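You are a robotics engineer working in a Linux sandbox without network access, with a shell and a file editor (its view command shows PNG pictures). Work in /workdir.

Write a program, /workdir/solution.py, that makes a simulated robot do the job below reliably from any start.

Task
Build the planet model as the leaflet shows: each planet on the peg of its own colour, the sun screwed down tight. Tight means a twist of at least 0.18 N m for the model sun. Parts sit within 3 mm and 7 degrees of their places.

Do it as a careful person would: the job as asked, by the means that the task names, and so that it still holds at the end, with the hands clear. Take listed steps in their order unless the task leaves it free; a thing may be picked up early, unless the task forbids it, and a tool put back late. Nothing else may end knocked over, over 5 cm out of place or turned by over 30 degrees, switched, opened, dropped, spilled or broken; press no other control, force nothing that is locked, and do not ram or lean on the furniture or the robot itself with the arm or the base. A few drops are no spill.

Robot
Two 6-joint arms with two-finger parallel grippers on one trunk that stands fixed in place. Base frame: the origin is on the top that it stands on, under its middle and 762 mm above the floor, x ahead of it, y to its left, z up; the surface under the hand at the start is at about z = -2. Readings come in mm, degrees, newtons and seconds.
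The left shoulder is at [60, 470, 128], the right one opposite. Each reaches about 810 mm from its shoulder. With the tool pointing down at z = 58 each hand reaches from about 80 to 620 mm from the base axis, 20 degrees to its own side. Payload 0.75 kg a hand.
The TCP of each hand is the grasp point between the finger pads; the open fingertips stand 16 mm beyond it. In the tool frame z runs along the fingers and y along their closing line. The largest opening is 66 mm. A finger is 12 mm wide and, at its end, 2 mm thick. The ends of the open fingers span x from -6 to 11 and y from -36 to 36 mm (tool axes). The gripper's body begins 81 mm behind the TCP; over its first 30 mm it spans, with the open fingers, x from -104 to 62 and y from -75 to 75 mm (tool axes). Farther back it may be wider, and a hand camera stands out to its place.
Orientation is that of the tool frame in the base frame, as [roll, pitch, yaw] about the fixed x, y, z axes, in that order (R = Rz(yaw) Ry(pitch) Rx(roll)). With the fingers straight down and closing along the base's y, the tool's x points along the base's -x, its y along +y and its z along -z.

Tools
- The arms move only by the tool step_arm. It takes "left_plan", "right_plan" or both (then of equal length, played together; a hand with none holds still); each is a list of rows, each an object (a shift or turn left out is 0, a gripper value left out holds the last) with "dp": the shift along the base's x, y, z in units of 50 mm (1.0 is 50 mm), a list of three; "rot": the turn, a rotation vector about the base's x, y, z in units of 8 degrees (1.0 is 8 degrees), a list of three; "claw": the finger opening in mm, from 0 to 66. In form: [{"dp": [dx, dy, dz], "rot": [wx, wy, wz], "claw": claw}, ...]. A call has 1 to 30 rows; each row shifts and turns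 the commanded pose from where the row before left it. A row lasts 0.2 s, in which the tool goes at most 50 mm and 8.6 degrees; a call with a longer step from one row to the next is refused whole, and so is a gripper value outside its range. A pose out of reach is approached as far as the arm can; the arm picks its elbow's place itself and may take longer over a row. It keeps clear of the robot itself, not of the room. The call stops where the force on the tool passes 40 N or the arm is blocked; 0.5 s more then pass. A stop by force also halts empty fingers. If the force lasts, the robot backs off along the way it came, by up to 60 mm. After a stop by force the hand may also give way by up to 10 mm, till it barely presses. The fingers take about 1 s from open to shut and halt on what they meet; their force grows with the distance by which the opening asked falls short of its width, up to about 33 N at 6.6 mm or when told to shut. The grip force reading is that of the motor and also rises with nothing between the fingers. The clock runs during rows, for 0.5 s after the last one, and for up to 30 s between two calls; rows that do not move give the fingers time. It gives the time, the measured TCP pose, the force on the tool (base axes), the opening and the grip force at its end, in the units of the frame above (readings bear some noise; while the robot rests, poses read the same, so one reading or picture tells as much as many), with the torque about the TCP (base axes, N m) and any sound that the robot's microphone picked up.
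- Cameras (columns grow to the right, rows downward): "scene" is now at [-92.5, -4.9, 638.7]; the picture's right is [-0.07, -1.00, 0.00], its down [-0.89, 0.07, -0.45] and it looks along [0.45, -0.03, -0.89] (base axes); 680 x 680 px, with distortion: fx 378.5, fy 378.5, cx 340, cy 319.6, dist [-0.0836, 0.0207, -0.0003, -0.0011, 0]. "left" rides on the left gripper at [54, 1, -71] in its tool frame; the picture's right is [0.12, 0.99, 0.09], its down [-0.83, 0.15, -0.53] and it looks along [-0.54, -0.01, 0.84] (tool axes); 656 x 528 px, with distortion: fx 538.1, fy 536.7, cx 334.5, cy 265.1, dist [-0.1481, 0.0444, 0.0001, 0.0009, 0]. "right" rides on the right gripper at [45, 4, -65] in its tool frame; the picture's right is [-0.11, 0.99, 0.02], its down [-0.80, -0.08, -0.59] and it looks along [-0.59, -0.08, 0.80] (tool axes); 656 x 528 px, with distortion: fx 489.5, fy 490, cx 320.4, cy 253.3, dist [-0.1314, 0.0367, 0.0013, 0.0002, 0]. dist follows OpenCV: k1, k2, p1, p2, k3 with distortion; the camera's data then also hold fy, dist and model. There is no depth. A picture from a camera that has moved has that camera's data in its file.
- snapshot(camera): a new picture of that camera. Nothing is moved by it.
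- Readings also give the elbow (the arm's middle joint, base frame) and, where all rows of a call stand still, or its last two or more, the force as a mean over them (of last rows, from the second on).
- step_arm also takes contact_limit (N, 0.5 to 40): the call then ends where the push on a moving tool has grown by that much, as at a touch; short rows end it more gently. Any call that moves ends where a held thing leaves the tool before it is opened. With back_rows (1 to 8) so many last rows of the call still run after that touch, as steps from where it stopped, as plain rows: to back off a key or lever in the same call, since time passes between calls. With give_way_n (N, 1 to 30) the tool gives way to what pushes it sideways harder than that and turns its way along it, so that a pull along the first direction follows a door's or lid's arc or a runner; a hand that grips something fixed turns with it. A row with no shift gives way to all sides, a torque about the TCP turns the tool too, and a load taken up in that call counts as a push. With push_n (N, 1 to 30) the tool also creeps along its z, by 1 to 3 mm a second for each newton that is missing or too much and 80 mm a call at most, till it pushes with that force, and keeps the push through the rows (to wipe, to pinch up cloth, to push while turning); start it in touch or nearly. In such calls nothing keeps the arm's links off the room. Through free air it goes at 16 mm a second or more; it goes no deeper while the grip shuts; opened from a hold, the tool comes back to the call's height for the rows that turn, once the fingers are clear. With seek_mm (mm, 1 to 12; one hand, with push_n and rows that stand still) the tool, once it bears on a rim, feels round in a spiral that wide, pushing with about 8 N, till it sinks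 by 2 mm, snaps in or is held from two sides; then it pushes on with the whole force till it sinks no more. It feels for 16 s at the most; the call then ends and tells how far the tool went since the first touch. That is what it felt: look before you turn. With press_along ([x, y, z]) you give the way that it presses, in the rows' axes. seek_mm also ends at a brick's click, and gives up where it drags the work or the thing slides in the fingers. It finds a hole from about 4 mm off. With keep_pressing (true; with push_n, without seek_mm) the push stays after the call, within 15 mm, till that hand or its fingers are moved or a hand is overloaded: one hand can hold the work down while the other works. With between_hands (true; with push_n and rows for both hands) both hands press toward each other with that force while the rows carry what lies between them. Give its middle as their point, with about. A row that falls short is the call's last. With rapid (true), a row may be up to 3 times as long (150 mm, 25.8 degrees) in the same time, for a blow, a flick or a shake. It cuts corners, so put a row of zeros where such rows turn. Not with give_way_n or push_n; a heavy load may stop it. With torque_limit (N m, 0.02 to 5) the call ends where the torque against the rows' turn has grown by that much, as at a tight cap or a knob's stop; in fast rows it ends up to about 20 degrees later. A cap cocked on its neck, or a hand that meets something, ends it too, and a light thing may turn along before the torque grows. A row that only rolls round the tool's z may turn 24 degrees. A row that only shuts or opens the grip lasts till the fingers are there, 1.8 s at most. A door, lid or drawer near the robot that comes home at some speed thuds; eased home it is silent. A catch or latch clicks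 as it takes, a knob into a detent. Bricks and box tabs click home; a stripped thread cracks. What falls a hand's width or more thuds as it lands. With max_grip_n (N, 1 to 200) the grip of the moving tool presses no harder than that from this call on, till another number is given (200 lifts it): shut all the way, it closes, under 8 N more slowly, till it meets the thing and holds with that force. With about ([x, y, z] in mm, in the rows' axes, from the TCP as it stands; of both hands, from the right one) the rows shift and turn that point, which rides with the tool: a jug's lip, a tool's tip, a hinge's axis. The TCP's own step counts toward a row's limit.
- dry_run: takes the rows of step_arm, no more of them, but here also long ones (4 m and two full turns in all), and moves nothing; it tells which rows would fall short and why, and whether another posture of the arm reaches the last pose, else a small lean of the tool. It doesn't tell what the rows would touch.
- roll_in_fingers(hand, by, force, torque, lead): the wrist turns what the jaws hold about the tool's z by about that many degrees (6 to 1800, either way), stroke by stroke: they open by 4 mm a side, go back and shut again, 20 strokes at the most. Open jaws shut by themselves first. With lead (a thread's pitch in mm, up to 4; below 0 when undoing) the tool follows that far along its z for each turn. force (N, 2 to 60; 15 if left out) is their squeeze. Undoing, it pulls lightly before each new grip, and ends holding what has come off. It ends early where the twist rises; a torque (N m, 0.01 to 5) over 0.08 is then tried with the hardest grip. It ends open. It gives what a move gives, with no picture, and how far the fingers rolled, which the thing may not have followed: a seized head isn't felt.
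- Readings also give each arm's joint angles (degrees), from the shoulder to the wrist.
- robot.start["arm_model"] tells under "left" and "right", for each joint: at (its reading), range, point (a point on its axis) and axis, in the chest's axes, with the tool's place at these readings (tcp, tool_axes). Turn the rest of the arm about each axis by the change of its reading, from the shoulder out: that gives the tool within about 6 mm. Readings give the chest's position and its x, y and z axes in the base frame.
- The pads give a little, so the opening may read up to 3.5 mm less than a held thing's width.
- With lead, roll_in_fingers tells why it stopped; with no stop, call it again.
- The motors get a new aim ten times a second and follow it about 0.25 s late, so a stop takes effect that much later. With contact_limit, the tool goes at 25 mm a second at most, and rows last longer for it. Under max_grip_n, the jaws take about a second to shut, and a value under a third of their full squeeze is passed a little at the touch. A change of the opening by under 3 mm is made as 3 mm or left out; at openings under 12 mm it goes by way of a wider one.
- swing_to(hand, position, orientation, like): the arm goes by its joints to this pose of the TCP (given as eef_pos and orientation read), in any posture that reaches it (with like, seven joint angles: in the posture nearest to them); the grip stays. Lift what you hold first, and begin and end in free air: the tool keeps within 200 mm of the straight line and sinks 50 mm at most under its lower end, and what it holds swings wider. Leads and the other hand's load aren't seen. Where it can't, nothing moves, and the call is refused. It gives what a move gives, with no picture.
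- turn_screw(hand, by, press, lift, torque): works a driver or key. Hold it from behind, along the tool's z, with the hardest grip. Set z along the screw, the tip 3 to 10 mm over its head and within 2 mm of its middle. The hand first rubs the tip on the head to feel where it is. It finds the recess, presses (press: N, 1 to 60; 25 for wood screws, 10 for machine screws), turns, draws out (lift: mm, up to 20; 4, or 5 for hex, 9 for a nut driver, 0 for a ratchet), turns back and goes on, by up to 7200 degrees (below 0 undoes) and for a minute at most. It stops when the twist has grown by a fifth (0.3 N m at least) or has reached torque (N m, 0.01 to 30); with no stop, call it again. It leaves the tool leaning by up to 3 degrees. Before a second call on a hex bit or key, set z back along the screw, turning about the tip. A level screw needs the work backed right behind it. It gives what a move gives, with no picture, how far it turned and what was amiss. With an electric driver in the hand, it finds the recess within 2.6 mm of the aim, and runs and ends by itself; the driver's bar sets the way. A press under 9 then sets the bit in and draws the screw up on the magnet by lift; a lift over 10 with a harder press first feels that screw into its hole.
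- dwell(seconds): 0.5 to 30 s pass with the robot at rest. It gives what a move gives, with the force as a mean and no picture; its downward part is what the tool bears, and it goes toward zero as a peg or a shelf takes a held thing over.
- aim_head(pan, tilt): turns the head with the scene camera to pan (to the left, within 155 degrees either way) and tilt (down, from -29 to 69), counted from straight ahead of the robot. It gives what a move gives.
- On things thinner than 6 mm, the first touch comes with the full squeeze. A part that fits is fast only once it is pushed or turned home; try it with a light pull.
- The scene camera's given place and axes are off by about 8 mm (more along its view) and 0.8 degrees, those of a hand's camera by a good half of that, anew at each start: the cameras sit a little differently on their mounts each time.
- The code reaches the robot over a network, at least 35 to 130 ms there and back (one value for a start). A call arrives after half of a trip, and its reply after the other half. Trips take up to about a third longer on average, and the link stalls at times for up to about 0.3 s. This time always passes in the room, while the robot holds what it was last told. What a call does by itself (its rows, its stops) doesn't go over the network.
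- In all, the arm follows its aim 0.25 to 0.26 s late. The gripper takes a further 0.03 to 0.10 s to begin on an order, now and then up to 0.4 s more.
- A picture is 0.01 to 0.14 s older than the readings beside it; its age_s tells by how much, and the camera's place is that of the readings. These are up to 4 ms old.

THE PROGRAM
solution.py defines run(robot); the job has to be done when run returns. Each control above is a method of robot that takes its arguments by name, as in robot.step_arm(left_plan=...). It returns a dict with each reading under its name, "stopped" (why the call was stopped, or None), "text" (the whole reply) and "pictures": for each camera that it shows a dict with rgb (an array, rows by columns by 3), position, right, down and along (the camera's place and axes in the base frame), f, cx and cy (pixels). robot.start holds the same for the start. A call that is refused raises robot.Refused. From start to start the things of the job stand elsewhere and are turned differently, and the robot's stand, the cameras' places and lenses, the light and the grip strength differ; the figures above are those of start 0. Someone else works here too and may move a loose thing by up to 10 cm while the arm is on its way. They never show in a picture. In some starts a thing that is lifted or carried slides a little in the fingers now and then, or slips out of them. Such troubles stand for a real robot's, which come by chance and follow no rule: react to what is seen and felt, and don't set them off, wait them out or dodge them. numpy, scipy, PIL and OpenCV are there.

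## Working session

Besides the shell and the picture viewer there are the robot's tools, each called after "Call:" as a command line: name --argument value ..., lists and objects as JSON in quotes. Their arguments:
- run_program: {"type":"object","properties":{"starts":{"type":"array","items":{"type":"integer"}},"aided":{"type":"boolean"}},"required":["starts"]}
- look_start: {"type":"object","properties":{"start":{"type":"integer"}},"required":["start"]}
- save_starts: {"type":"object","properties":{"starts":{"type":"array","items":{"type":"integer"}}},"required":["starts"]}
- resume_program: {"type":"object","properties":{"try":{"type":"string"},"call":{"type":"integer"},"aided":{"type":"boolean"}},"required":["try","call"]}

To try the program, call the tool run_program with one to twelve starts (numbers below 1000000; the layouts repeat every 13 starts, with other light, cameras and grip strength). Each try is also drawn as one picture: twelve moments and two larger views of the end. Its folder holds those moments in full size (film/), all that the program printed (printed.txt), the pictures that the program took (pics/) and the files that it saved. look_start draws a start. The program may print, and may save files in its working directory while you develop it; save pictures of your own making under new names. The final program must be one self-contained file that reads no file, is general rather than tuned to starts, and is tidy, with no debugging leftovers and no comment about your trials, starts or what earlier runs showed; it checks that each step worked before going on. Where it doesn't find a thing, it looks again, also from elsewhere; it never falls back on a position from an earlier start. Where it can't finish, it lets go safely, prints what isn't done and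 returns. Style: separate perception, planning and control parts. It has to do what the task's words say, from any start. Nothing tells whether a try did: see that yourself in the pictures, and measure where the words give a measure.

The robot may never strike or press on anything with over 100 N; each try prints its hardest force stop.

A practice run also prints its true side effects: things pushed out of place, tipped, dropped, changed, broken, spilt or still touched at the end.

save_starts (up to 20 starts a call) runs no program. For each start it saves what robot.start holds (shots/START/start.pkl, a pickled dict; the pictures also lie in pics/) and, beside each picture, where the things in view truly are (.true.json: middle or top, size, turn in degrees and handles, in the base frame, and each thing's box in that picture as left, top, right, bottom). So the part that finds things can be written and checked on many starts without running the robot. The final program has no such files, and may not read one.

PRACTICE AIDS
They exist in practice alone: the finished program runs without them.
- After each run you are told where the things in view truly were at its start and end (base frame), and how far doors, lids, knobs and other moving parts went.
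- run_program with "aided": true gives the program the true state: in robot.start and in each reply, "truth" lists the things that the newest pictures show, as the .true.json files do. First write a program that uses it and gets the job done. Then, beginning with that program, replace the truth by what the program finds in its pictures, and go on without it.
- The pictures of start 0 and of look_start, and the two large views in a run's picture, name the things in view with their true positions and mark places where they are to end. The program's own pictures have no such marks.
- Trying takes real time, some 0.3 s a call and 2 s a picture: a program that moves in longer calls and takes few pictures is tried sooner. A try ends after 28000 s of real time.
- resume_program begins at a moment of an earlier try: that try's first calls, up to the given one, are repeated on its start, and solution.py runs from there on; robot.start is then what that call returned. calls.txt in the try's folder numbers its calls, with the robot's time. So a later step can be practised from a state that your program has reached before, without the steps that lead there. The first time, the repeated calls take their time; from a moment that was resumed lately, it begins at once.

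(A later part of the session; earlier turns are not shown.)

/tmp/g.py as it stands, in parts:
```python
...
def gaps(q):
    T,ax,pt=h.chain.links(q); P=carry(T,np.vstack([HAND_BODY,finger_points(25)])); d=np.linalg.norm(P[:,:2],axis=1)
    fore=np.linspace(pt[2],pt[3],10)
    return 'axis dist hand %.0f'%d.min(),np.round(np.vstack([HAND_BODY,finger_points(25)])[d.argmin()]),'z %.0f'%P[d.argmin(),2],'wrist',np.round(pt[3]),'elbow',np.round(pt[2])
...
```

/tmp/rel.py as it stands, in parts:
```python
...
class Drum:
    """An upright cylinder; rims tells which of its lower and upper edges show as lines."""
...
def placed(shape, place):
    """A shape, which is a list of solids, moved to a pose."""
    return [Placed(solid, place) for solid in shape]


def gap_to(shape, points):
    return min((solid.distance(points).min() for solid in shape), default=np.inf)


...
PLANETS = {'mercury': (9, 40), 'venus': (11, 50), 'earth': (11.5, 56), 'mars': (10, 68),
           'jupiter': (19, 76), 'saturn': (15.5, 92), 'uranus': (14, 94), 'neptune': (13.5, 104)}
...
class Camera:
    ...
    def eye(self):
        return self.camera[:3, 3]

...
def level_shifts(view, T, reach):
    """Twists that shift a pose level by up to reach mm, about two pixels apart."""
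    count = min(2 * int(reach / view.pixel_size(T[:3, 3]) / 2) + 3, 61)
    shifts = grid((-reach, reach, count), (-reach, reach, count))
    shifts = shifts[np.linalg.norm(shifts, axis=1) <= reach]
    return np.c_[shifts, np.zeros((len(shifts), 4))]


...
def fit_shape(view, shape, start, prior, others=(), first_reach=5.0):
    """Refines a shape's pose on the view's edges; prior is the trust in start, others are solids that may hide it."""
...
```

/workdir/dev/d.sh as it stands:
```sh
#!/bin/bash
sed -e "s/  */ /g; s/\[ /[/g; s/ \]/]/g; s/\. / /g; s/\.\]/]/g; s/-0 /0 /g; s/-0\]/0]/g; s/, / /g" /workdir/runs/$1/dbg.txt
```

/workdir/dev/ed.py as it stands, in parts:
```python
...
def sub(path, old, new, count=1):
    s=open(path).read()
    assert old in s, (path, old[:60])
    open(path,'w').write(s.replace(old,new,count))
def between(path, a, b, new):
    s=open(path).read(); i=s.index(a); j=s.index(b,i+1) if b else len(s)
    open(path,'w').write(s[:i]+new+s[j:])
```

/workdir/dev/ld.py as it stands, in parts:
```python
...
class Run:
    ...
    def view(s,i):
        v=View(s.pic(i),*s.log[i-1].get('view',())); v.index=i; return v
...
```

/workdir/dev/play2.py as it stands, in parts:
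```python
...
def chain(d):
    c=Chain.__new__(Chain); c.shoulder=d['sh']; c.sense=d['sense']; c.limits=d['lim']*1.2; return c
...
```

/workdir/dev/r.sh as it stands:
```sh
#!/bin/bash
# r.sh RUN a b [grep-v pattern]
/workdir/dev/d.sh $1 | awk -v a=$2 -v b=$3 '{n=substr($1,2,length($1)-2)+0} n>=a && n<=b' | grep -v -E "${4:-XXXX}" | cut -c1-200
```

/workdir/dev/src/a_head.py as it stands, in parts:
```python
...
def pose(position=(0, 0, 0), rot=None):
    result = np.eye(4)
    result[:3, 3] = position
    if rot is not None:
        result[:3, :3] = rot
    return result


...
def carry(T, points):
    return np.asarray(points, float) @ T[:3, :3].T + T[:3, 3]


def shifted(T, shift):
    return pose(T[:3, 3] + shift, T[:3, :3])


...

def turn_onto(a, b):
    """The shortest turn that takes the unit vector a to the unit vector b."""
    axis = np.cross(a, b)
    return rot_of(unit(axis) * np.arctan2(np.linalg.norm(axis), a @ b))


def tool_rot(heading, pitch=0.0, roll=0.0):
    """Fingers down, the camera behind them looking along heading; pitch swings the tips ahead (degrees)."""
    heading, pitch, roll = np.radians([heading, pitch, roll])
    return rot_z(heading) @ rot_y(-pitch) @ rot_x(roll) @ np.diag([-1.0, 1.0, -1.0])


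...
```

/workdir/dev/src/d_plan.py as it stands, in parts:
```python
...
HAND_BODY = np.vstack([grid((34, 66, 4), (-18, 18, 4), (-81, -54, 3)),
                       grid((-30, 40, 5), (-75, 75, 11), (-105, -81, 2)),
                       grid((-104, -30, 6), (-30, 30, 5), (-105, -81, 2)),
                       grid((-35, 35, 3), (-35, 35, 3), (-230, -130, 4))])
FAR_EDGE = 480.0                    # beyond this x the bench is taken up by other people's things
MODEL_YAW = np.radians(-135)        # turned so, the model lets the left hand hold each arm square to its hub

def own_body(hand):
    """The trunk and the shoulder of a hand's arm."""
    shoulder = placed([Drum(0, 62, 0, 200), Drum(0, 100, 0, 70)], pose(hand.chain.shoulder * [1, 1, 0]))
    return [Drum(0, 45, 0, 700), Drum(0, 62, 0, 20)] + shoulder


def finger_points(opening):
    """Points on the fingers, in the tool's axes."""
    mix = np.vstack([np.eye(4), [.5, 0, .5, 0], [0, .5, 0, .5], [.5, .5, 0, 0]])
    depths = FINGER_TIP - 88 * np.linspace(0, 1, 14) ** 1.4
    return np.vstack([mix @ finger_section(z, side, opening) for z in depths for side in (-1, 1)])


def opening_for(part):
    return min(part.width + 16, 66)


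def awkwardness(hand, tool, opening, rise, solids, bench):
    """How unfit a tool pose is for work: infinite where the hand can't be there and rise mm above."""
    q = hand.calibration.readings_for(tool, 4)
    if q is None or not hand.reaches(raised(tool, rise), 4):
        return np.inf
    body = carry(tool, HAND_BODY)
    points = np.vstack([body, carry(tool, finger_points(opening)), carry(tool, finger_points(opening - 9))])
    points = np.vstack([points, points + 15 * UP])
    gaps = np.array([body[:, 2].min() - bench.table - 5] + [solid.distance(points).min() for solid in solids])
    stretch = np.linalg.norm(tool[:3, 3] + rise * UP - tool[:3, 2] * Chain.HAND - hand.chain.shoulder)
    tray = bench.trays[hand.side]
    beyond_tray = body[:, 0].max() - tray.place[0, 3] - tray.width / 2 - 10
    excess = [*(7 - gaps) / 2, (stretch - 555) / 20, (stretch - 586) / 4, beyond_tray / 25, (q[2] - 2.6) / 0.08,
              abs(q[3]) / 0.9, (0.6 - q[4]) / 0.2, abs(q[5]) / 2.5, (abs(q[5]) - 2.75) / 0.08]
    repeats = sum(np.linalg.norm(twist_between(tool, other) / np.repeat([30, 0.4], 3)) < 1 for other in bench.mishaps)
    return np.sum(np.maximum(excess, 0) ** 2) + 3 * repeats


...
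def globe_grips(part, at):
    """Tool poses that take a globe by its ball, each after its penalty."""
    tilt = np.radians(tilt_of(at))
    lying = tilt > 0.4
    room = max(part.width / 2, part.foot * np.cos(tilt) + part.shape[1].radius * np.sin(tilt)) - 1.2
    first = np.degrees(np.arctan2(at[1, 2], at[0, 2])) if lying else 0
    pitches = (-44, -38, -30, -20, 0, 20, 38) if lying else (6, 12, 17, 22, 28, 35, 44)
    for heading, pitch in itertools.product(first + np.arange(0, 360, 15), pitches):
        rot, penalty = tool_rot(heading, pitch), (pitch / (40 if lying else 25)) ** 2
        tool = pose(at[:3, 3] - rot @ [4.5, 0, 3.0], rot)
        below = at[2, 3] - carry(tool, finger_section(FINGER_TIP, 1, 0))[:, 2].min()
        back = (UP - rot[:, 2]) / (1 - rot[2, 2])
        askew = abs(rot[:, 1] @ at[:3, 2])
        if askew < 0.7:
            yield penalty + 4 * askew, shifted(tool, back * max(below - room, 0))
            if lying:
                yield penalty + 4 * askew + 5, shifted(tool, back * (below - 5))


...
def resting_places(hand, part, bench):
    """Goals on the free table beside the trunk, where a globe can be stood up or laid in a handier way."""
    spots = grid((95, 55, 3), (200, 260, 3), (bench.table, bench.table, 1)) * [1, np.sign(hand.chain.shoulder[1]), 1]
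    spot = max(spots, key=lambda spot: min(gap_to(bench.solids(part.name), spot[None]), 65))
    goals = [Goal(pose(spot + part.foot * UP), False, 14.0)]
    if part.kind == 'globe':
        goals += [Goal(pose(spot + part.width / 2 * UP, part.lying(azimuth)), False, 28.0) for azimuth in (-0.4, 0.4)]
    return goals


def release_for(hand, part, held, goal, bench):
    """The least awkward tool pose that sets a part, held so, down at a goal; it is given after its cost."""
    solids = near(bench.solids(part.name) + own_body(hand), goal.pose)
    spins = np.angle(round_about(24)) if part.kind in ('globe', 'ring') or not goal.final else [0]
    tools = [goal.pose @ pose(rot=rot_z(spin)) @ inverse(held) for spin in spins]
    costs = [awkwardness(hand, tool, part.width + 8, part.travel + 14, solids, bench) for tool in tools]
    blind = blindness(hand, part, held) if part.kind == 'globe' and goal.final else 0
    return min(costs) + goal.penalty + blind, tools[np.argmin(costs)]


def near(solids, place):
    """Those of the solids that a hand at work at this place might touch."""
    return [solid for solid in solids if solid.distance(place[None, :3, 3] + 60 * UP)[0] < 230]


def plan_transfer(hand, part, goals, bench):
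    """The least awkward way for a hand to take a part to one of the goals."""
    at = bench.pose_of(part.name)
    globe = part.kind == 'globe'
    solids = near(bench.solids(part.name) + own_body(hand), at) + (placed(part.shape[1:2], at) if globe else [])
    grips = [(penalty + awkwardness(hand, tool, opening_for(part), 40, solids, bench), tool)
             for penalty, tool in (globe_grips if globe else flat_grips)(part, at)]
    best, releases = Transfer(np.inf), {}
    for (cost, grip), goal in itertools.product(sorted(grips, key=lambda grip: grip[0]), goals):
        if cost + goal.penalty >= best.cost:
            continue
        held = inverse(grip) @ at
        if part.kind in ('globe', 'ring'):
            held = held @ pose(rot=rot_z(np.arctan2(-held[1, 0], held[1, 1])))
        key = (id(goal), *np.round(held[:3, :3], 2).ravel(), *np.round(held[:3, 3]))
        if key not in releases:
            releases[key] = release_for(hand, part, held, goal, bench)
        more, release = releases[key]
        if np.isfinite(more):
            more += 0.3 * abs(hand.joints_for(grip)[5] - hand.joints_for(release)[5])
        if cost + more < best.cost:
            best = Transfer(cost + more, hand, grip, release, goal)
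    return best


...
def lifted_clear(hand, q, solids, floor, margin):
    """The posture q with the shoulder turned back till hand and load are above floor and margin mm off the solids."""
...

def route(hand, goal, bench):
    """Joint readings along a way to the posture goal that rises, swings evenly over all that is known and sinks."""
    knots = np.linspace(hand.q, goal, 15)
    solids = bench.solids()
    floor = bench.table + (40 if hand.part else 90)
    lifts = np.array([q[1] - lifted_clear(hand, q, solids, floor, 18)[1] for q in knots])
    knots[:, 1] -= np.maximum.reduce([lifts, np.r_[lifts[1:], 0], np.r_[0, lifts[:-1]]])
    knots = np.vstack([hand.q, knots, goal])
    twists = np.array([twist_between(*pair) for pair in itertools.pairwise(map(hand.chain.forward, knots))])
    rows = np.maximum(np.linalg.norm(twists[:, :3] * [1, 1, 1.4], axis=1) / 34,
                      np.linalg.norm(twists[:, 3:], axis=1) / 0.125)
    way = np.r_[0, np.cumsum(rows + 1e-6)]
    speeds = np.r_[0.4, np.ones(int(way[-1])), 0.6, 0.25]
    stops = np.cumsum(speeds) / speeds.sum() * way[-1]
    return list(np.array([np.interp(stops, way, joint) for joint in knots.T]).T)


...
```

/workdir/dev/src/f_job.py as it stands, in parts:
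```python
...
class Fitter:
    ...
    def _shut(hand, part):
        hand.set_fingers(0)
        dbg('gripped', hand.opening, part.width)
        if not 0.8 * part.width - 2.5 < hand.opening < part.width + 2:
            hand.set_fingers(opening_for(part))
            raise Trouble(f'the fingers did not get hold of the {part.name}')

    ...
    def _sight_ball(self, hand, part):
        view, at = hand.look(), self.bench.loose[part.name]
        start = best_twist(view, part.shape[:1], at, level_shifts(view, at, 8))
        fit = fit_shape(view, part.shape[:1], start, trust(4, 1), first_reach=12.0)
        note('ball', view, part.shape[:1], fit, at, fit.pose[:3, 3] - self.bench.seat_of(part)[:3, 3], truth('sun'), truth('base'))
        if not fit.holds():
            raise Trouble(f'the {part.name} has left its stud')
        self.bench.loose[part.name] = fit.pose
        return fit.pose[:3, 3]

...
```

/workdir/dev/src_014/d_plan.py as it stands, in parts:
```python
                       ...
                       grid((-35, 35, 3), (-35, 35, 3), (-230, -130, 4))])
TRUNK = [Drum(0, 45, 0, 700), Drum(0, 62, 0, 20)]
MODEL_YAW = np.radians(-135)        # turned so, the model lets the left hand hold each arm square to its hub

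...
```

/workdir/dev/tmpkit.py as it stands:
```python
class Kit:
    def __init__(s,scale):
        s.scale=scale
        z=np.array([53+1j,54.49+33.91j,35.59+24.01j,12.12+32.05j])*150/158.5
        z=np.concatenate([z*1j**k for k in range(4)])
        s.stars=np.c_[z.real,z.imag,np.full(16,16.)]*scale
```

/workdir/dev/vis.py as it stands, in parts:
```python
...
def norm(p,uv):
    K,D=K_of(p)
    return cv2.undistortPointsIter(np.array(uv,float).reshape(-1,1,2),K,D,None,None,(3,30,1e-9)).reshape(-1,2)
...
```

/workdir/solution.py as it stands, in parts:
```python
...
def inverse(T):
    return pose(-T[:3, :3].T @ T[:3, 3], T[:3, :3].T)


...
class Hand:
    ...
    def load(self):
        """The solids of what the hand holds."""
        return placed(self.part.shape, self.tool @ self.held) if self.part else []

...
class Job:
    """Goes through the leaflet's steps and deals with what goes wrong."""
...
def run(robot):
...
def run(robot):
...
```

View /workdir/runs/020_start49/film/11_1566s.png

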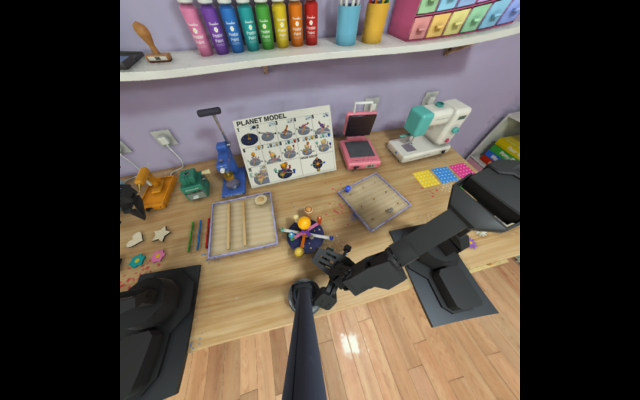

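```bash
cd /workdir && dev/r.sh 020_start49 418 626 "bring|lower |   model|fit model|fit spot|^\[[0-9]*\] $" | head -120; cat dev/fits.py
```

```text
[418] fit loose mercury [1.2 0.3 -1 0 0 0] 0.73 125
[418] stem 0.0 16 colour 1.0
[418] TROUBLE the mercury is not as it was
[422] model [227.1 -44 -8.2] yaw -112.6 tilt [-0.2 0.1] None
[422] found model [227.1 -44 -8.2] yaw -112.6 tilt [-0.2 0.1] <base [213 -36 31] y-110 t0>
[428] fit lie mercury [247.2 -464.6 14.6 -0.2 -0.4 0] 0.76 122 0.45
[428] found mercury [247.2 -464.6 14.6] yaw 0.0 tilt [-0.4 0.2] <mercury [244 -458 11] y-78 t0>
[428] plan right 24.1 0.0 h-90p12 h27p12
[430] fit loose mercury [-1 -3.2 -2.4 0.1 0.1 0] 0.68 127
[430] stem 0.75 36 colour 0.99
[432] fit loose mercury [0.4 0.7 0.8 0.2 0.2 0] 0.78 131
[432] stem 0.9 41 colour 1.0
[436] gripped 18.6 16.93
[438] fit held mercury [0.2 -0.1 0.1 -23.9 -0.2 -0.1] 0.0 0 10
[438] TROUBLE the mercury cannot be made out between the fingers
[443] model [227.1 -44.2 -8.3] yaw -112.6 tilt [-0.2 0.1] 5
[443] found model [227.1 -44.2 -8.3] yaw -112.6 tilt [-0.2 0.1] <base [213 -36 31] y-110 t0>
[443] ===== venus t 942.3 real 1379 cpu 188
[443] plan right 1.7 0.0 h60p6 h27p6
[445] fit loose venus [14.4 7.3 0.1 0.2 0.1 0] 0.79 133
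[445] stem 0.76 29 colour 0.95
[447] fit loose venus [-0.1 -0.5 0.5 0.2 0 0] 0.9 135
[447] stem 0.84 31 colour 0.86
[451] gripped 17.7 20.69
[453] fit held venus [0.3 -0.3 -0.4 0.7 0.9 -0.3] 0.83 101 1
[453] deliver 0.8 0.0 h28p6
[455] fit held venus [0.3 0.1 -0.3 -0.1 0.4 0] 0.76 101 2
[455] model [226.9 -43.8 -6.8] yaw -112.3 tilt [0.2 0] None
[455] fit carrier [0.1 0 -0.1 -0.2 0 0] 0.72 116
[457] fit held venus [-0.1 0 0.1 0.2 -0.5 0] 0.63 99 2
[457] model [227.5 -44 -7.7] yaw -112.4 tilt [-0.2 0] None
[457] fit carrier [0 0 0 0 0 0] 0.0 0
[459] hover [-0.28 -0.03 11.51] aim [0 0 0]
[462] lowered [0.71 0.48 7.83] of 11.75 True
[465] fit held venus [-0.1 0 0.1 -0.3 0.3 0.1] 0.69 101 2
[465] model [227.9 -43.8 -8.5] yaw -112.4 tilt [-0.3 0.1] None
[465] fit carrier [0 0 0 0 0 0] 0.0 0
[468] hover [0.14 -0.06 11.86] aim [0.25 0 0]
[470] lowered [0.79 0.4 8.87] of 11.75 True
[473] fit held venus [0.1 0 0 -0.3 0.4 0.1] 0.78 100 2
[473] model [228 -43.8 -8.2] yaw -112.5 tilt [-0.3 0] None
[473] fit carrier [0 0 0 0 0 0] 0.0 0
[478] hover [0.19 0.05 11.67] aim [0.25 0.5 0]
[482] lowered [0.25 0.39 -0.16] of 11.75 True
[483] fit held venus [8 3.2 -7.1 13.9 -26.4 0.6] 0.47 57 10
[483] checked [0.25 0.39 -0.16] 0.68
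[488] model [227.1 -43.4 -8.4] yaw -112.1 tilt [0 0] None
[488] fit on seat venus [0.1 -0.1 0.3 0 0 0] 0.92 63
[488] RESULT venus [0.1 -0.1 0.3] yaw 0.0 tilt [0 0] <venus [254 -13 74] y-178 t0> <base [213 -36 31] y-110 t0>
[488] ===== earth t 1011.1 real 1488 cpu 196
[488] plan right 1.5 0.0 h-15p6 h-54p6
[490] fit loose earth [11.5 0.4 -2.4 0.1 0.2 0] 0.95 131
[490] stem 0.86 29 colour 0.82
[492] fit loose earth [-1.2 0.4 1.6 0.3 0 0] 0.96 134
[492] stem 0.94 32 colour 0.77
[496] gripped 18.0 21.63
[498] fit held earth [-0.8 -0.4 1.4 1.1 -0.3 -0.3] 0.88 98 1
[498] deliver 1.1 0.0 h-69p6
[500] fit held earth [-0.1 -0.1 0 0 0.1 0] 0.89 98 1
[500] model [227.5 -44.5 -8.5] yaw -112.2 tilt [-0.4 0.4] 5
[500] fit carrier [0.1 -0.2 0 -0.2 0.1 0] 0.79 125
[502] fit held earth [0 0.2 0.3 -0.1 0.1 0] 0.83 98 1
[502] model [227.7 -44.5 -8.5] yaw -112.2 tilt [-0.5 0.5] None
[502] fit carrier [0.1 -0.3 0 -0.2 0.1 0] 0.8 111
[504] hover [0.14 0.08 11.73] aim [0 0 0]
[509] lowered [-0.59 0.48 -0.06] of 11.75 True
[510] fit held earth [0 0.1 0.2 -0.2 -0.3 -0.1] 0.79 98 2
[510] checked [-0.62 0.62 0.15] 1.18
[515] model [227.2 -43.9 -8.3] yaw -112.3 tilt [-0.5 0.3] None
[515] fit on seat earth [0.7 0.1 -0.2 0.5 -0.1 0] 0.89 108
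[515] RESULT earth [0.2 0.7 -0.2] yaw -0.0 tilt [0.4 -0.2] <earth [193 13 63] y-118 t0> <base [213 -36 31] y-110 t0>
[515] ===== mars t 1052.0 real 1552 cpu 203
[515] plan right 1.6 0.0 h60p6 h81p6
[517] fit loose mars [13 0.2 -2.2 0 -0.1 0] 0.22 135
[517] TROUBLE the mars is not as it was
[521] model [226.9 -43.4 -8.1] yaw -112.3 tilt [-0.2 0.1] 5
[521] found model [226.9 -43.4 -8.1] yaw -112.3 tilt [-0.2 0.1] <base [213 -36 31] y-110 t0>
[527] fit lie mars [420 -327.5 4.7 -103 -17.3 -128.1] 0.86 116 77.71
[527] found mars [420 -327.5 4.7] yaw -162.2 tilt [53.1 17.7] <mars [408 -318 5] y89 t80>
[527] plan right 35.8 0.0 h18p0 h141p77
[529] fit loose mars [0.9 -0.6 -1.3 -0.3 0.1 1.1] 0.92 118
[529] stem 0.89 53 colour 0.75
[531] fit loose mars [-0.4 0.2 1.4 -0.3 0.8 0] 0.92 140
[531] stem 0.88 64 colour 0.75
[535] gripped 17.1 18.81
[537] fit held mars [5.2 3 -16.7 -1.5 3.5 2.4] 0.43 123 10
[537] deliver 3.7 0.0 h127p81
[539] fit held mars [-5.5 5.1 0.6 7.5 3.5 0.2] 0.4 127 10
[539] model [227 -42.7 -6.4] yaw -112.3 tilt [0.3 0] None
[539] fit carrier [0 -0.3 0.3 -0.2 -0.1 0.2] 0.65 185
[541] fit held mars [3.8 -7.5 0 -8 -3.8 0] 0.43 118 10
[541] model [227.1 -42.9 -6.5] yaw -112.3 tilt [0.1 0.3] 5
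[541] fit carrier [0 0 0 0 0 0] 0.61 155
[543] hover [0.31 0.19 11.71] aim [0 0 0]
[549] lowered [0.31 -0.9 -4.12] of 11.75 False
[552] fit held mars [6.5 -9.8 -0.4 -13.1 -9.5 0.6] 0.48 120 10
[552] model [227.1 -42.8 -6.1] yaw -112.3 tilt [0.1 0.3] None
[552] fit carrier [0 -0.3 -0.1 -0.1 0 0.2] 0.69 127
[554] hover [-0.05 0.08 12.35] aim [-0.25 -0.25 0]
[555] lowered [-0.25 0.2 12.08] of 11.75 True
[556] TROUBLE the mars has swung between the fingers
[561] model [227 -43.3 -6.7] yaw -113.3 tilt [0 0.2] 5
[561] found model [227 -43.3 -6.7] yaw -113.3 tilt [0 0.2] <base [213 -36 31] y-110 t0>
[561] deliver 28.6 28.0 h160p17
[571] plan right 3.2 0.0 h157p-30 h-160p51
[573] fit loose mars [2.4 -5.7 -5.3 -0.2 0.5 -2.7] 0.92 118
[573] stem 0.9 41 colour 0.96
[575] fit loose mars [0.5 -0.7 1.3 0.3 0.2 1.3] 0.85 123
[575] stem 0.91 46 colour 0.99
[578] TROUBLE the right hand has met something
[582] model [226.8 -43.6 -8.2] yaw -113.3 tilt [-0.2 0.1] None
[582] found model [226.8 -43.6 -8.2] yaw -113.3 tilt [-0.2 0.1] <base [213 -36 31] y-110 t0>
[586]
[588]
[594]
[596] fit lie mars [99.4 -206.1 -4.4 -18.6 -81.5 -21.7] 0.88 120 83.36
[596] found mars [99.4 -206.1 -4.4] yaw -26.7 tilt [-51.1 25.2] <mars [92 -204 1] y97 t81>
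[596] plan right 6.0 0.0 h154p0 h156p83
[598] fit loose mars [-2.5 0.8 1 1.5 2.9 0.6] 0.9 129
[598] stem 0.85 53 colour 0.7
exec(open('/workdir/dev/ld.py').read())
import sys
r=Run(sys.argv[1]); ims=[]; size=520
for a in sys.argv[2:]:
    i=max(k for k in r.snaps() if k<=int(a.rstrip('cr'))); v=r.view(i); pts=[f[2] for f in r.notes['fits'] if f[0]==i and not a.endswith('r')]
    c=np.array([328,264.]); h=328
    if 'c' in a and pts: P=pts[0]; c=(P.min(0)+P.max(0))/2; h=(P.max(0)-P.min(0)).max()/2+60
    k=size/(2*h); M=np.array([[k,0,size/2-k*c[0]],[0,k,size*0.41-k*c[1]]]); im=cv2.warpAffine(v.rgb,M,(size,int(size*0.82)))
    for P,col in zip(pts,[(0,255,0),(0,255,255),(255,0,0)]*30):
        for p in P@M[:,:2].T+M[:,2]: cv2.circle(im,tuple(np.round(p*16).astype(int)),7,col,-1,cv2.LINE_AA,4)
    im=np.ascontiguousarray(im[::-1,::-1]) if v.tool is not None else im
    cv2.putText(im,a,(3,14),0,0.45,(255,255,0),1,cv2.LINE_AA); ims.append(im)
sheet(ims,min(3,len(ims)))
```

```bash
cd /workdir && python dev/fits.py 020_start49 537 539 705 713 483 453
```

```text
(no output)
```

View /tmp/a.png

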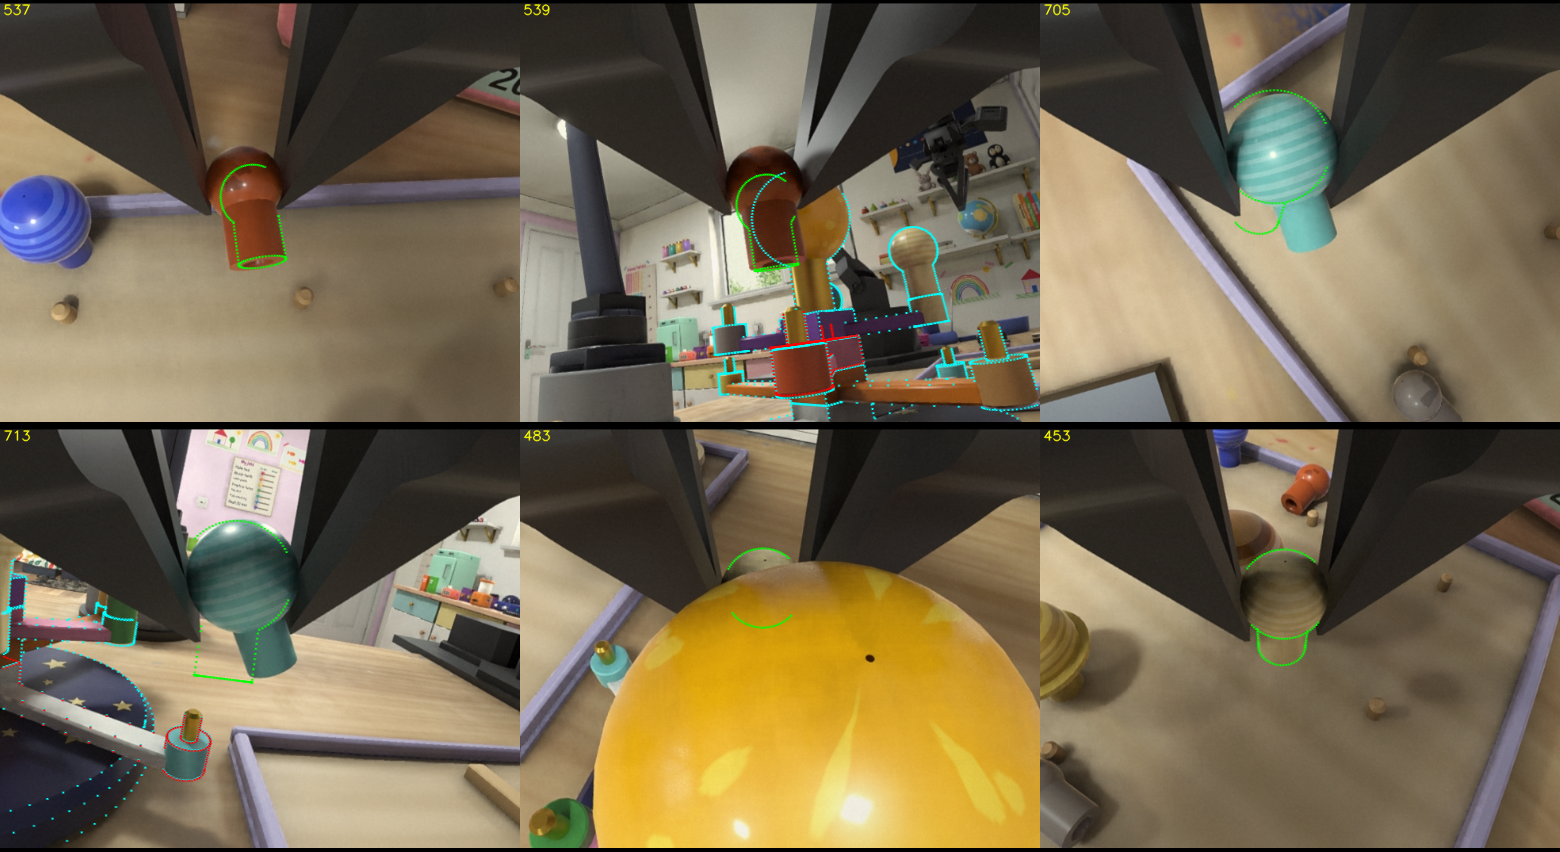

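```bash
cd /workdir && cat > dev/replay.py <<'E'
import sys,pickle,re,os
name=sys.argv[1]; d=f'/workdir/runs/{name}'
src=open(d+'/solution.py').read().split('# ---- development harness ----')[0]
exec(compile(src,'sol','exec'))
D=pickle.load(open(d+'/log.pkl','rb')); LOG=D['log']; pos=[0]
def dbg(*a): pass
def note(*a): pass
show=manner=truth=force=lambda *a:''
class Done(Exception): pass
class R:
    class Refused(Exception): pass
    start=D['start']
    def __getattr__(s,n):
        def g(**k):
            if pos[0]>=len(LOG): raise Done()
            l=LOG[pos[0]]; pos[0]+=1
            if l['call']!=n: print('diverged at',pos[0]); raise Done()
            r=dict(l['reply']); r['pictures']={h:{**p,'rgb':cv2.imdecode(np.frombuffer(p['rgb'],np.uint8),1)} for h,p in r['pictures'].items()}
            return r
        return g
OUT=[]
_f=fit_in_fingers
def fit_in_fingers(view,part,held):
    f=_f(view,part,held); OUT.append(dict(i=pos[0],name=part.name,scale=J[0].bench.kit.scale,held=held,res=inverse(view.tool)@f.pose,support=f.support,count=f.count)); return f
J=[]; _i=Job.__init__
def ini(s,r): _i(s,r); J.append(s)
Job.__init__=ini
try: run(R())
except Done: pass
pickle.dump(OUT,open(d+'/held.pkl','wb')); print(name,pos[0],len(LOG),len(OUT))
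E
ls runs | tail -9; (export OMP_NUM_THREADS=1 OPENBLAS_NUM_THREADS=1; ls runs | grep -E "^0(19|20)_" | xargs -P2 -n1 python dev/replay.py)
```

```text
018_start7
019_start1
019_start2
019_start3
019_start4
020_start45
020_start47
020_start48
020_start49
Trying again: the saturn cannot be made out between the fingers.
The planet model is built.
019_start2 588 588 60
Trying again: the sun is not as it was.
Trying again: the mercury has swung between the fingers.
Trying again: the mercury is not as it was.
Trying again: the right hand has met something.
Trying again: the right hand has met something.
Trying again: the right hand has met something.
Trying again: the right hand has met something.
The planet model is built.
019_start3 752 752 75
Trying again: stopped in row 5 (left hand): the held thing left the tool; the commanded pose is now the measured one.
Trying again: the mercury is not as it was.
Trying again: the mercury has swung between the fingers.
Trying again: the mercury is not as it was.
Trying again: the mercury is not seen on its seat.
The planet model is built.
019_start1 720 720 65
Trying again: the sun is not as it was.
Trying again: the model is not where it was.
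Trying again: the model is not where it was.
The planet model is built.
019_start4 627 627 61
The sun is tight at 0.39 N m.
The planet model is built.
020_start45 608 608 62
The sun is tight at 0.38 N m.
The planet model is built.
020_start47 573 573 59
The sun is tight at 0.36 N m.
The planet model is built.
020_start48 624 624 62
Still running in the background as job /tmp/bash_jobs.1000/5a807a351ab7 (pid 6270).
```

```bash
cd /workdir && cp -r dev/src dev/src_020 && cat > /tmp/e.py <<'E'
exec(open('/workdir/dev/ed.py').read())
between('a_head.py','def turn_onto','def tool_rot','')
sub('c_xbench.py',"""        if part.kind == 'globe':
            stem = fit_shape(view, part.shape[1:2]""","""        if part.kind == 'globe' and np.linalg.norm((fit.pose - at)[:3, 3]) > 4.5:
            stem = fit_shape(view, part.shape[1:2]""")
sub('d_plan.py','''FAR_EDGE = 480.0 ''','''TRUNK = [Drum(0, 45, 0, 700), Drum(0, 62, 0, 20)]
FAR_EDGE = 480.0 ''')
between('d_plan.py','def own_body','def finger_points','''def own_body(hand):
    """The trunk and the shoulder of a hand's arm."""
    return TRUNK + placed([Drum(0, 62, 0, 200), Drum(0, 100, 0, 70)], pose(hand.chain.shoulder * [1, 1, 0]))


''')
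sub('d_plan.py','''def awkwardness(hand, tool, opening, rise, solids, bench):
    """How unfit a tool pose is for work: infinite where the hand can't be there and rise mm above."""
''','''def awkwardness(hand, tool, openings, rise, solids, bench):
    """How unfit a tool pose is for work between two openings: infinite where the hand can't be there and above."""
''')
sub('d_plan.py','''    points = np.vstack([body, carry(tool, finger_points(opening)), carry(tool, finger_points(opening - 9))])
''','''    points = np.vstack([body] + [carry(tool, finger_points(opening)) for opening in np.linspace(*openings, 3)])
''')
sub('d_plan.py','''    excess = [*(7 - gaps) / 2, (stretch - 555) / 20, (stretch - 586) / 4, beyond_tray / 25, (q[2] - 2.6) / 0.08,
              abs(q[3]) / 0.9, (0.6 - q[4]) / 0.2, abs(q[5]) / 2.5, (abs(q[5]) - 2.75) / 0.08]
''','''    excess = [*(7 - gaps) / 2, (2.5 - gaps.min()) / 0.7, (stretch - 555) / 20, (stretch - 586) / 4, beyond_tray / 25,
              (q[2] - 2.6) / 0.08, abs(q[3]) / 0.9, (0.6 - q[4]) / 0.2, abs(q[5]) / 2.5, (abs(q[5]) - 2.75) / 0.08]
''')
sub('d_plan.py','''        if askew < 0.7:
            yield penalty + 4 * askew, shifted(tool, back * max(below - room, 0))
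            if lying:
                yield penalty + 4 * askew + 5, shifted(tool, back * (below - 5))
''','''        if askew < 0.7:
            for depth, more in depths.items():
                yield penalty + 4 * askew + more, shifted(tool, back * max(below - depth, 0))
''')
sub('d_plan.py','''    for heading, pitch in itertools.product(first + np.arange(0, 360, 15), pitches):
''','''    depths = {room: 0, 5: 5} if lying else {room: 0, 9: 2, 6: 4}
    for heading, pitch in itertools.product(first + np.arange(0, 360, 15), pitches):
''')
sub('d_plan.py','awkwardness(hand, tool, part.width + 8, part.travel + 14, solids, bench) for tool in tools]','awkwardness(hand, tool, (part.width, part.width + 8), part.travel + 14, solids, bench) for tool in tools]')
sub('d_plan.py','''    solids = near(bench.solids(part.name) + own_body(hand), at) + (placed(part.shape[1:2], at) if globe else [])
    grips = [(penalty + awkwardness(hand, tool, opening_for(part), 40, solids, bench), tool)
             for penalty, tool in (globe_grips if globe else flat_grips)(part, at)]
''','''    solids = near(bench.solids(part.name) + own_body(hand), at)
    grips = [(penalty + awkwardness(hand, tool, (part.width, opening_for(part)), 40, solids, bench), tool)
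             for penalty, tool in (globe_grips if part.kind == 'globe' else flat_grips)(part, at)]
''')
sub('d_plan.py','''    globe = part.kind == 'globe'
''','')
sub('d_plan.py','''        if askew < 0.7:
            for depth, more in depths.items():
                yield penalty + 4 * askew + more,''','''        if askew < 0.6:
            for depth, more in depths.items():
                yield penalty + 40 * askew ** 2 + more,''')
sub('d_plan.py','''def route(hand, goal, bench):
    """Joint readings along a way to the posture goal that rises, swings evenly over all that is known and sinks."""
    knots = np.linspace(hand.q, goal, 15)
    solids = bench.solids()
    floor = bench.table + (40 if hand.part else 90)
    lifts = np.array([q[1] - lifted_clear(hand, q, solids, floor, 18)[1] for q in knots])
    knots[:, 1] -= np.maximum.reduce([lifts, np.r_[lifts[1:], 0], np.r_[0, lifts[:-1]]])
''','''def turned_clear(hand, q):
    """The posture q with the waist turned to the front till the hand is clear of the trunk."""
    while gap_to(TRUNK, carry(hand.calibration.tool(q), HAND_BODY)) < 0:
        q = q - np.eye(6)[0] * 0.01 * np.sign(q[0])
    return q


def route(hand, goal, bench):
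    """Joint readings along a way to the posture goal that rises, swings evenly over all that is known and sinks."""
    knots = np.array([turned_clear(hand, q) for q in np.linspace(hand.q, goal, 15)])
    solids = bench.solids()
    floor = bench.table + (40 if hand.part else 90)
    lifts = np.array([q[1] - lifted_clear(hand, q, solids, floor, 18)[1] for q in knots])
    knots[:, 1] -= np.maximum.reduce([lifts, np.r_[lifts[1:], 0], np.r_[0, lifts[:-1]]])
''')
sub('f_job.py','hand.opening < part.width + 2:','hand.opening < part.width + 0.8:')
sub('f_job.py','level_shifts(view, at, 8))\n        fit = fit_shape(view, part.shape[:1]','level_shifts(view, at, 14))\n        fit = fit_shape(view, part.shape[:1]')
E
python /tmp/e.py; cat /tmp/bash_jobs.1000/5a807a351ab7/stdout | tail -3; dev/r.sh 020_start49 236 326 "bring|lower |   model|fit model|fit spot|^\[[0-9]*\] $"
```

```text
The sun is tight at 0.36 N m.
The planet model is built.
020_start48 624 624 62
[238] model [223.3 -37.2 -7.6] yaw -136.2 tilt [-0.4 0.3] 5
[238] fit on seat sun [0.3 -0.2 6.2 -0.1 0.2 0] 0.97 117
[238] RESULT sun [-0.1 0.4 6.2] yaw 0.0 tilt [-0.2 0] <sun [209 -30 98] y-37 t0> <base [209 -30 31] y-132 t0>
[240] fit ball [-0.7 -1 -0.3 0 0 0] 1.0 100 [-0.41 -1.13 5.93] <sun [209 -30 98] y-37 t0> <base [209 -30 31] y-132 t0>
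[244] gripped 40.9 45.14
[244] before -158.4 -0.05 [-0.8 0.1 4.9] [223.2 -37.3 102.9] yaw 137.3 tilt [0.2 0]
[245] after 159.61 0.0 [-0.7 -0.6 8.7] [222.6 -36.9 101.8] yaw 132.1 tilt [0.3 0.1]
[246] opened 159.92 0.03 [0.6 0.7 0.6] [222.3 -37.8 97.4] yaw 117.6 tilt [0.3 0.1]
[248] fit ball [0 -0.1 -1 0 0 0] 0.99 87 [-0.46 -1.19 4.9] <sun [209 -30 97] y5 t0> <base [209 -30 31] y-132 t0>
[251] gripped 40.3 45.14
[251] before -158.49 0.03 [-0.7 -4.0 0.4] [221.9 -38.7 100.8] yaw -121.1 tilt [-0.7 -1]
[252] after 159.7 0.06 [-1.6 -4.9 4.8] [225.3 -37.9 99.7] yaw -121.9 tilt [-0.2 -0.7]
[253] opened 160.32 -0.01 [1.0 0.0 0.2] [223.2 -36.4 97.4] yaw -150.9 tilt [-0.4 -0.6]
[255] fit ball [2 0.7 -0.5 0 0 0] 0.99 91 [1.56 -0.51 4.37] <sun [211 -30 97] y47 t0> <base [211 -30 31] y-130 t0>
[258] gripped 40.3 45.14
[258] before -158.69 0.01 [-1.5 -3.1 0.0] [223.2 -38.9 99.4] yaw -142.8 tilt [-0.8 -0.8]
[259] after 159.74 0.0 [-1.4 -5.3 7.7] [226.6 -38.2 98.2] yaw -125.8 tilt [-0.2 -0.6]
[260] opened 159.73 -0.0 [-0.5 -1.3 -0.1] [224.2 -37.3 94.7] yaw -179.9 tilt [-0.7 -0.8]
[262] fit ball [1.5 0.3 -1.1 0 0 0] 0.98 88 [3.03 -0.19 3.31] <sun [212 -29 96] y89 t0> <base [212 -29 31] y-129 t0>
[265] gripped 40.3 45.14
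[265] before -158.41 -0.04 [-0.4 -3.5 1.3] [224.5 -38.6 98.8] yaw -110.7 tilt [-0.7 -1.2]
[266] after 159.3 0.08 [-1.9 -6.2 9.5] [227.9 -38.1 97.5] yaw -122.0 tilt [-0.2 -0.8]
[267] opened 159.42 0.01 [0.4 -1.2 0.2] [224.1 -36.4 94.9] yaw -176.3 tilt [-0.7 -0.8]
[269] fit ball [1.4 0.5 -0.9 0 0 0] 0.99 93 [4.4 0.3 2.38] <sun [213 -29 95] y131 t0> <base [213 -29 31] y-128 t0>
[272] gripped 40.3 45.14
[272] before -157.79 -0.05 [-1.4 -6.7 1.5] [223.8 -40.1 98.3] yaw -102.7 tilt [-0.6 -1.2]
[273] after 159.31 0.09 [-2.2 -8.4 7.7] [223.3 -41.2 98.1] yaw -125.6 tilt [-0.4 -1.4]
[274] opened 159.5 0.02 [-1.1 -2.8 -0.1] [220.3 -38.9 96.9] yaw -131.6 tilt [-0.5 -1.2]
[276] fit ball [-5.9 -1.5 -0.8 0 0 0] 1.0 100 [-1.47 -1.16 1.54] <sun [208 -31 94] y174 t0> <base [208 -31 31] y-120 t0>
[279] gripped 40.3 45.14
[279] before -158.01 0.02 [-0.4 -2.2 -0.7] [222.3 -37.6 96.9] yaw -111.6 tilt [-0.2 -0.4]
[280] after 159.92 0.06 [-1.1 -3.9 9.3] [223.5 -35.1 95.9] yaw 131.7 tilt [0.3 0.1]
[281] opened 159.94 -0.0 [0.3 0.2 1.5] [222 -34.3 91.5] yaw -73.5 tilt [0 0.3]
[283] fit ball [4.2 4.1 0.1 0 0 0] 0.15 84 [2.68 2.96 1.62] <sun [213 -40 93] y-132 t0> <base [213 -40 31] y-108 t0>
[283] TROUBLE the sun has left its stud
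[287] model [226.9 -47.1 -8] yaw -110.2 tilt [0.1 0.1] None
[287] found model [226.9 -47.1 -8] yaw -110.2 tilt [0.1 0.1] <base [213 -40 31] y-108 t0>
[289] model [227 -46.9 -8] yaw -110.2 tilt [-0.1 0] None
[289] fit on seat sun [0.3 0.3 0.9 -0.2 0 0] 0.96 115
[292] fit ball [-0.5 -0.6 0.5 0 0 0] 0.95 100 [-0.23 -0.33 1.41] <sun [213 -40 93] y-132 t0> <base [213 -40 31] y-108 t0>
[296] gripped 41.2 45.14
[296] before -158.49 0.03 [-0.7 -1.4 4.9] [227.2 -47.1 99] yaw -54.6 tilt [0 -0.5]
[297] after 159.53 0.05 [-1.2 -4.6 12.8] [228.4 -46.2 98.1] yaw 85.9 tilt [0.2 0]
[298] opened 160.1 0.02 [-0.2 0.8 1.4] [227.4 -45.5 93.5] yaw -65.5 tilt [0.1 -0.3]
[300] fit ball [0.9 0.7 -0.9 0 0 0] 1.0 86 [0.69 0.4 0.56] <sun [214 -39 92] y-90 t0> <base [214 -39 31] y-107 t0>
[303] gripped 40.0 45.14
[303] before -158.8 -0.04 [-1.7 -2.0 -0.4] [226.1 -48.6 94.2] yaw -132.2 tilt [-1 -1.1]
[304] after 158.9 0.06 [-0.8 1.8 -0.1] [227.9 -46.8 92.7] yaw 137.7 tilt [-1 -0.5]
[305] opened 159.6 0.02 [0.0 -0.5 0.1] [227.6 -46.7 92.7] yaw 130.3 tilt [-1.1 -0.4]
[307] fit ball [-1.3 2.8 -0.8 0 0 0] 1.0 100 [-0.63 3.22 -0.26] <sun [213 -36 92] y-47 t0> <base [213 -36 31] y-110 t0>
[310] gripped 40.6 45.14
[310] before -158.7 0.03 [-1.6 -0.5 0.0] [223.6 -47.5 95.4] yaw -124.2 tilt [-0.6 -0.7]
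[311] ROBOT step_arm ['stopped in row 8 (right hand): the torque grew by the amount asked; the commanded pose is now the measured one']
[311] after -86.87 -0.15 [-1.3 -3.9 6.4] [222 -41.8 95] yaw 132.3 tilt [-0.5 0.4]
[312] tighten -85.59 0.13 [0.8 -1.5 0.1] [222 -41.7 94.9] yaw 113.6 tilt [-0.3 0.3]
[313] tighten -82.99 0.11 [-0.8 -3.3 13.6] [222.2 -41.5 94.7] yaw 63.8 tilt [-0.2 0.6]
[314] tighten -80.36 0.16 [0.6 1.4 8.1] [222.2 -41.4 94.7] yaw 45.7 tilt [-0.1 0.9]
[315] tighten -77.38 0.19 [0.7 0.0 5.1] [222.5 -41.3 94.7] yaw 45.2 tilt [-0.1 0.9]
[316] tighten -74.48 0.25 [-1.6 -2.6 13.1] [222.7 -41 94.5] yaw 34.9 tilt [0 1.1]
[317] tighten -71.86 0.3 [1.0 2.2 7.6] [222.8 -40.9 94.6] yaw 30.7 tilt [0.1 1.1]
[318] tighten -68.9 0.26 [0.8 0.5 6.6] [223 -40.7 94.6] yaw 27.5 tilt [0.1 1.1]
[319] tighten -66.08 0.34 [0.4 -3.0 13.5] [223.1 -40.2 94.6] yaw 21.8 tilt [0.2 1.2]
[320] tighten -63.57 0.45 [0.8 -1.1 6.4] [223.2 -40.2 94.7] yaw 7.9 tilt [0.4 1.2]
[321] opened -60.48 0.02 [-0.3 -0.1 0.9] [223.2 -40.4 92.9] yaw 11.6 tilt [0.3 1]
[322] fit ball [0.4 0.3 -0.2 0 0 0] 0.96 100 [-0.19 3.52 -0.49] <sun [213 -36 91] y-139 t0> <base [213 -36 31] y-110 t0>
[325] model [227.1 -44.1 -8.3] yaw -112.2 tilt [-0.2 0.1] 5
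[325] found model [227.1 -44.1 -8.3] yaw -112.2 tilt [-0.2 0.1] <base [213 -36 31] y-110 t0>
[325] ===== mercury t 587.3 real 895 cpu 51
[325] plan right 7.4 0.0 h15p6 h27p6
```

```bash
cd /workdir && sleep 120; tail -1 /tmp/bash_jobs.1000/5a807a351ab7/stdout; cat > /tmp/t2.py <<'E'
exec(open('/workdir/dev/ld.py').read())
for f in sorted(glob.glob('/workdir/runs/*/held.pkl')):
    H=pickle.load(open(f,'rb'))
    print(f.split('/')[3],'y:',np.round([h['res'][1,3] for h in H if h['support']>0.8 and h['name'] in PLANETS][::3],1),' prior-y of first:',np.round([h['held'][1,3] for k,h in enumerate(H) if h['name'] in PLANETS and H[k-1]['name']!=h['name']],1))
    print('    low:',[(h['i'],h['name'],round(h['support'],2),h['count']) for h in H if h['support']<0.66])
E
python /tmp/t2.py
```

```text
020_start48 624 624 62
019_start1 y: [-0.   0.1 -0.   0.1  0.1  0.1  0.1]  prior-y of first: [-0.4 -1.5  0.  -0.7 -1.1  0.7  0.5  0.6]
    low: [(178, 'orange', 0.46, 189), (195, 'pink', 0.66, 114), (221, 'pink', 0.62, 112), (381, 'mercury', 0.65, 92), (383, 'mercury', 0.66, 91), (390, 'mercury', 0.54, 61), (466, 'venus', 0.66, 99), (510, 'earth', 0.61, 96), (599, 'saturn', 0.65, 159)]
019_start2 y: [0.1 0.1 0.1 0.1 0.1 0.1 0.1 0.1]  prior-y of first: [-1.  -1.  -0.9 -0.7  0.5 -1.7 -0.3  0. ]
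    low: [(159, 'pink', 0.66, 173), (174, 'purple', 0.61, 246), (176, 'purple', 0.63, 240), (178, 'purple', 0.6, 242), (191, 'purple', 0.61, 243), (339, 'venus', 0.49, 84), (446, 'saturn', 0.39, 168)]
019_start3 y: [-0.2 -0.  -0.1 -0.3 -0.3 -0.1 -0.1 -0.2 -0.1 -0.1 -0.2 -0.1 -0.1]  prior-y of first: [-0.8  1.3  1.6  0.7  0.5 -0.5 -1.1  0.2]
    low: [(335, 'mercury', 0.62, 56), (420, 'venus', 0.37, 70), (598, 'mars', 0.63, 108)]
019_start4 y: [-0.1 -0.  -0.  -0.1 -0.1]  prior-y of first: [ 0.4  0.9 -0.8  0.3  0.1 -0.2  0.3 -0.5]
    low: [(109, 'orange', 0.65, 188), (131, 'orange', 0.52, 188), (165, 'pink', 0.64, 128), (184, 'purple', 0.58, 243), (196, 'purple', 0.63, 242), (365, 'mercury', 0.55, 107)]
020_start45 y: [0.1 0.1 0.2 0.1 0.1]  prior-y of first: [-0.2  0.2  0.1 -0.3 -0.2 -0.1 -0.4  0.4]
    low: [(140, 'orange', 0.66, 114), (327, 'mercury', 0.65, 94), (356, 'venus', 0.65, 103), (467, 'saturn', 0.64, 164)]
020_start47 y: [-0.1 -0.1  0.1  0.  -0. ]  prior-y of first: [ 0.2  0.4  0.4 -0.5  0.  -1.   0.2 -0.7]
    low: [(172, 'purple', 0.62, 233), (174, 'purple', 0.59, 236), (176, 'purple', 0.65, 237), (186, 'purple', 0.61, 237), (199, 'purple', 0.56, 231), (328, 'mercury', 0.54, 99), (345, 'venus', 0.58, 101), (359, 'venus', 0.6, 78), (469, 'saturn', 0.63, 163)]
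020_start48 y: [0.2 0.3 0.2 0.3 0.1 0.2 0.1]  prior-y of first: [ 0.1 -0.3 -2.8  0.3  0.2  0.2 -0.5 -0. ]
    low: [(76, 'white', 0.64, 108), (78, 'white', 0.66, 108), (97, 'white', 0.63, 108), (114, 'orange', 0.63, 114), (130, 'orange', 0.62, 112), (164, 'pink', 0.65, 100), (179, 'purple', 0.61, 187), (326, 'mercury', 0.63, 78), (345, 'venus', 0.63, 103), (354, 'venus', 0.36, 58), (369, 'earth', 0.58, 86), (487, 'saturn', 0.64, 158), (523, 'saturn', 0.66, 160)]
```

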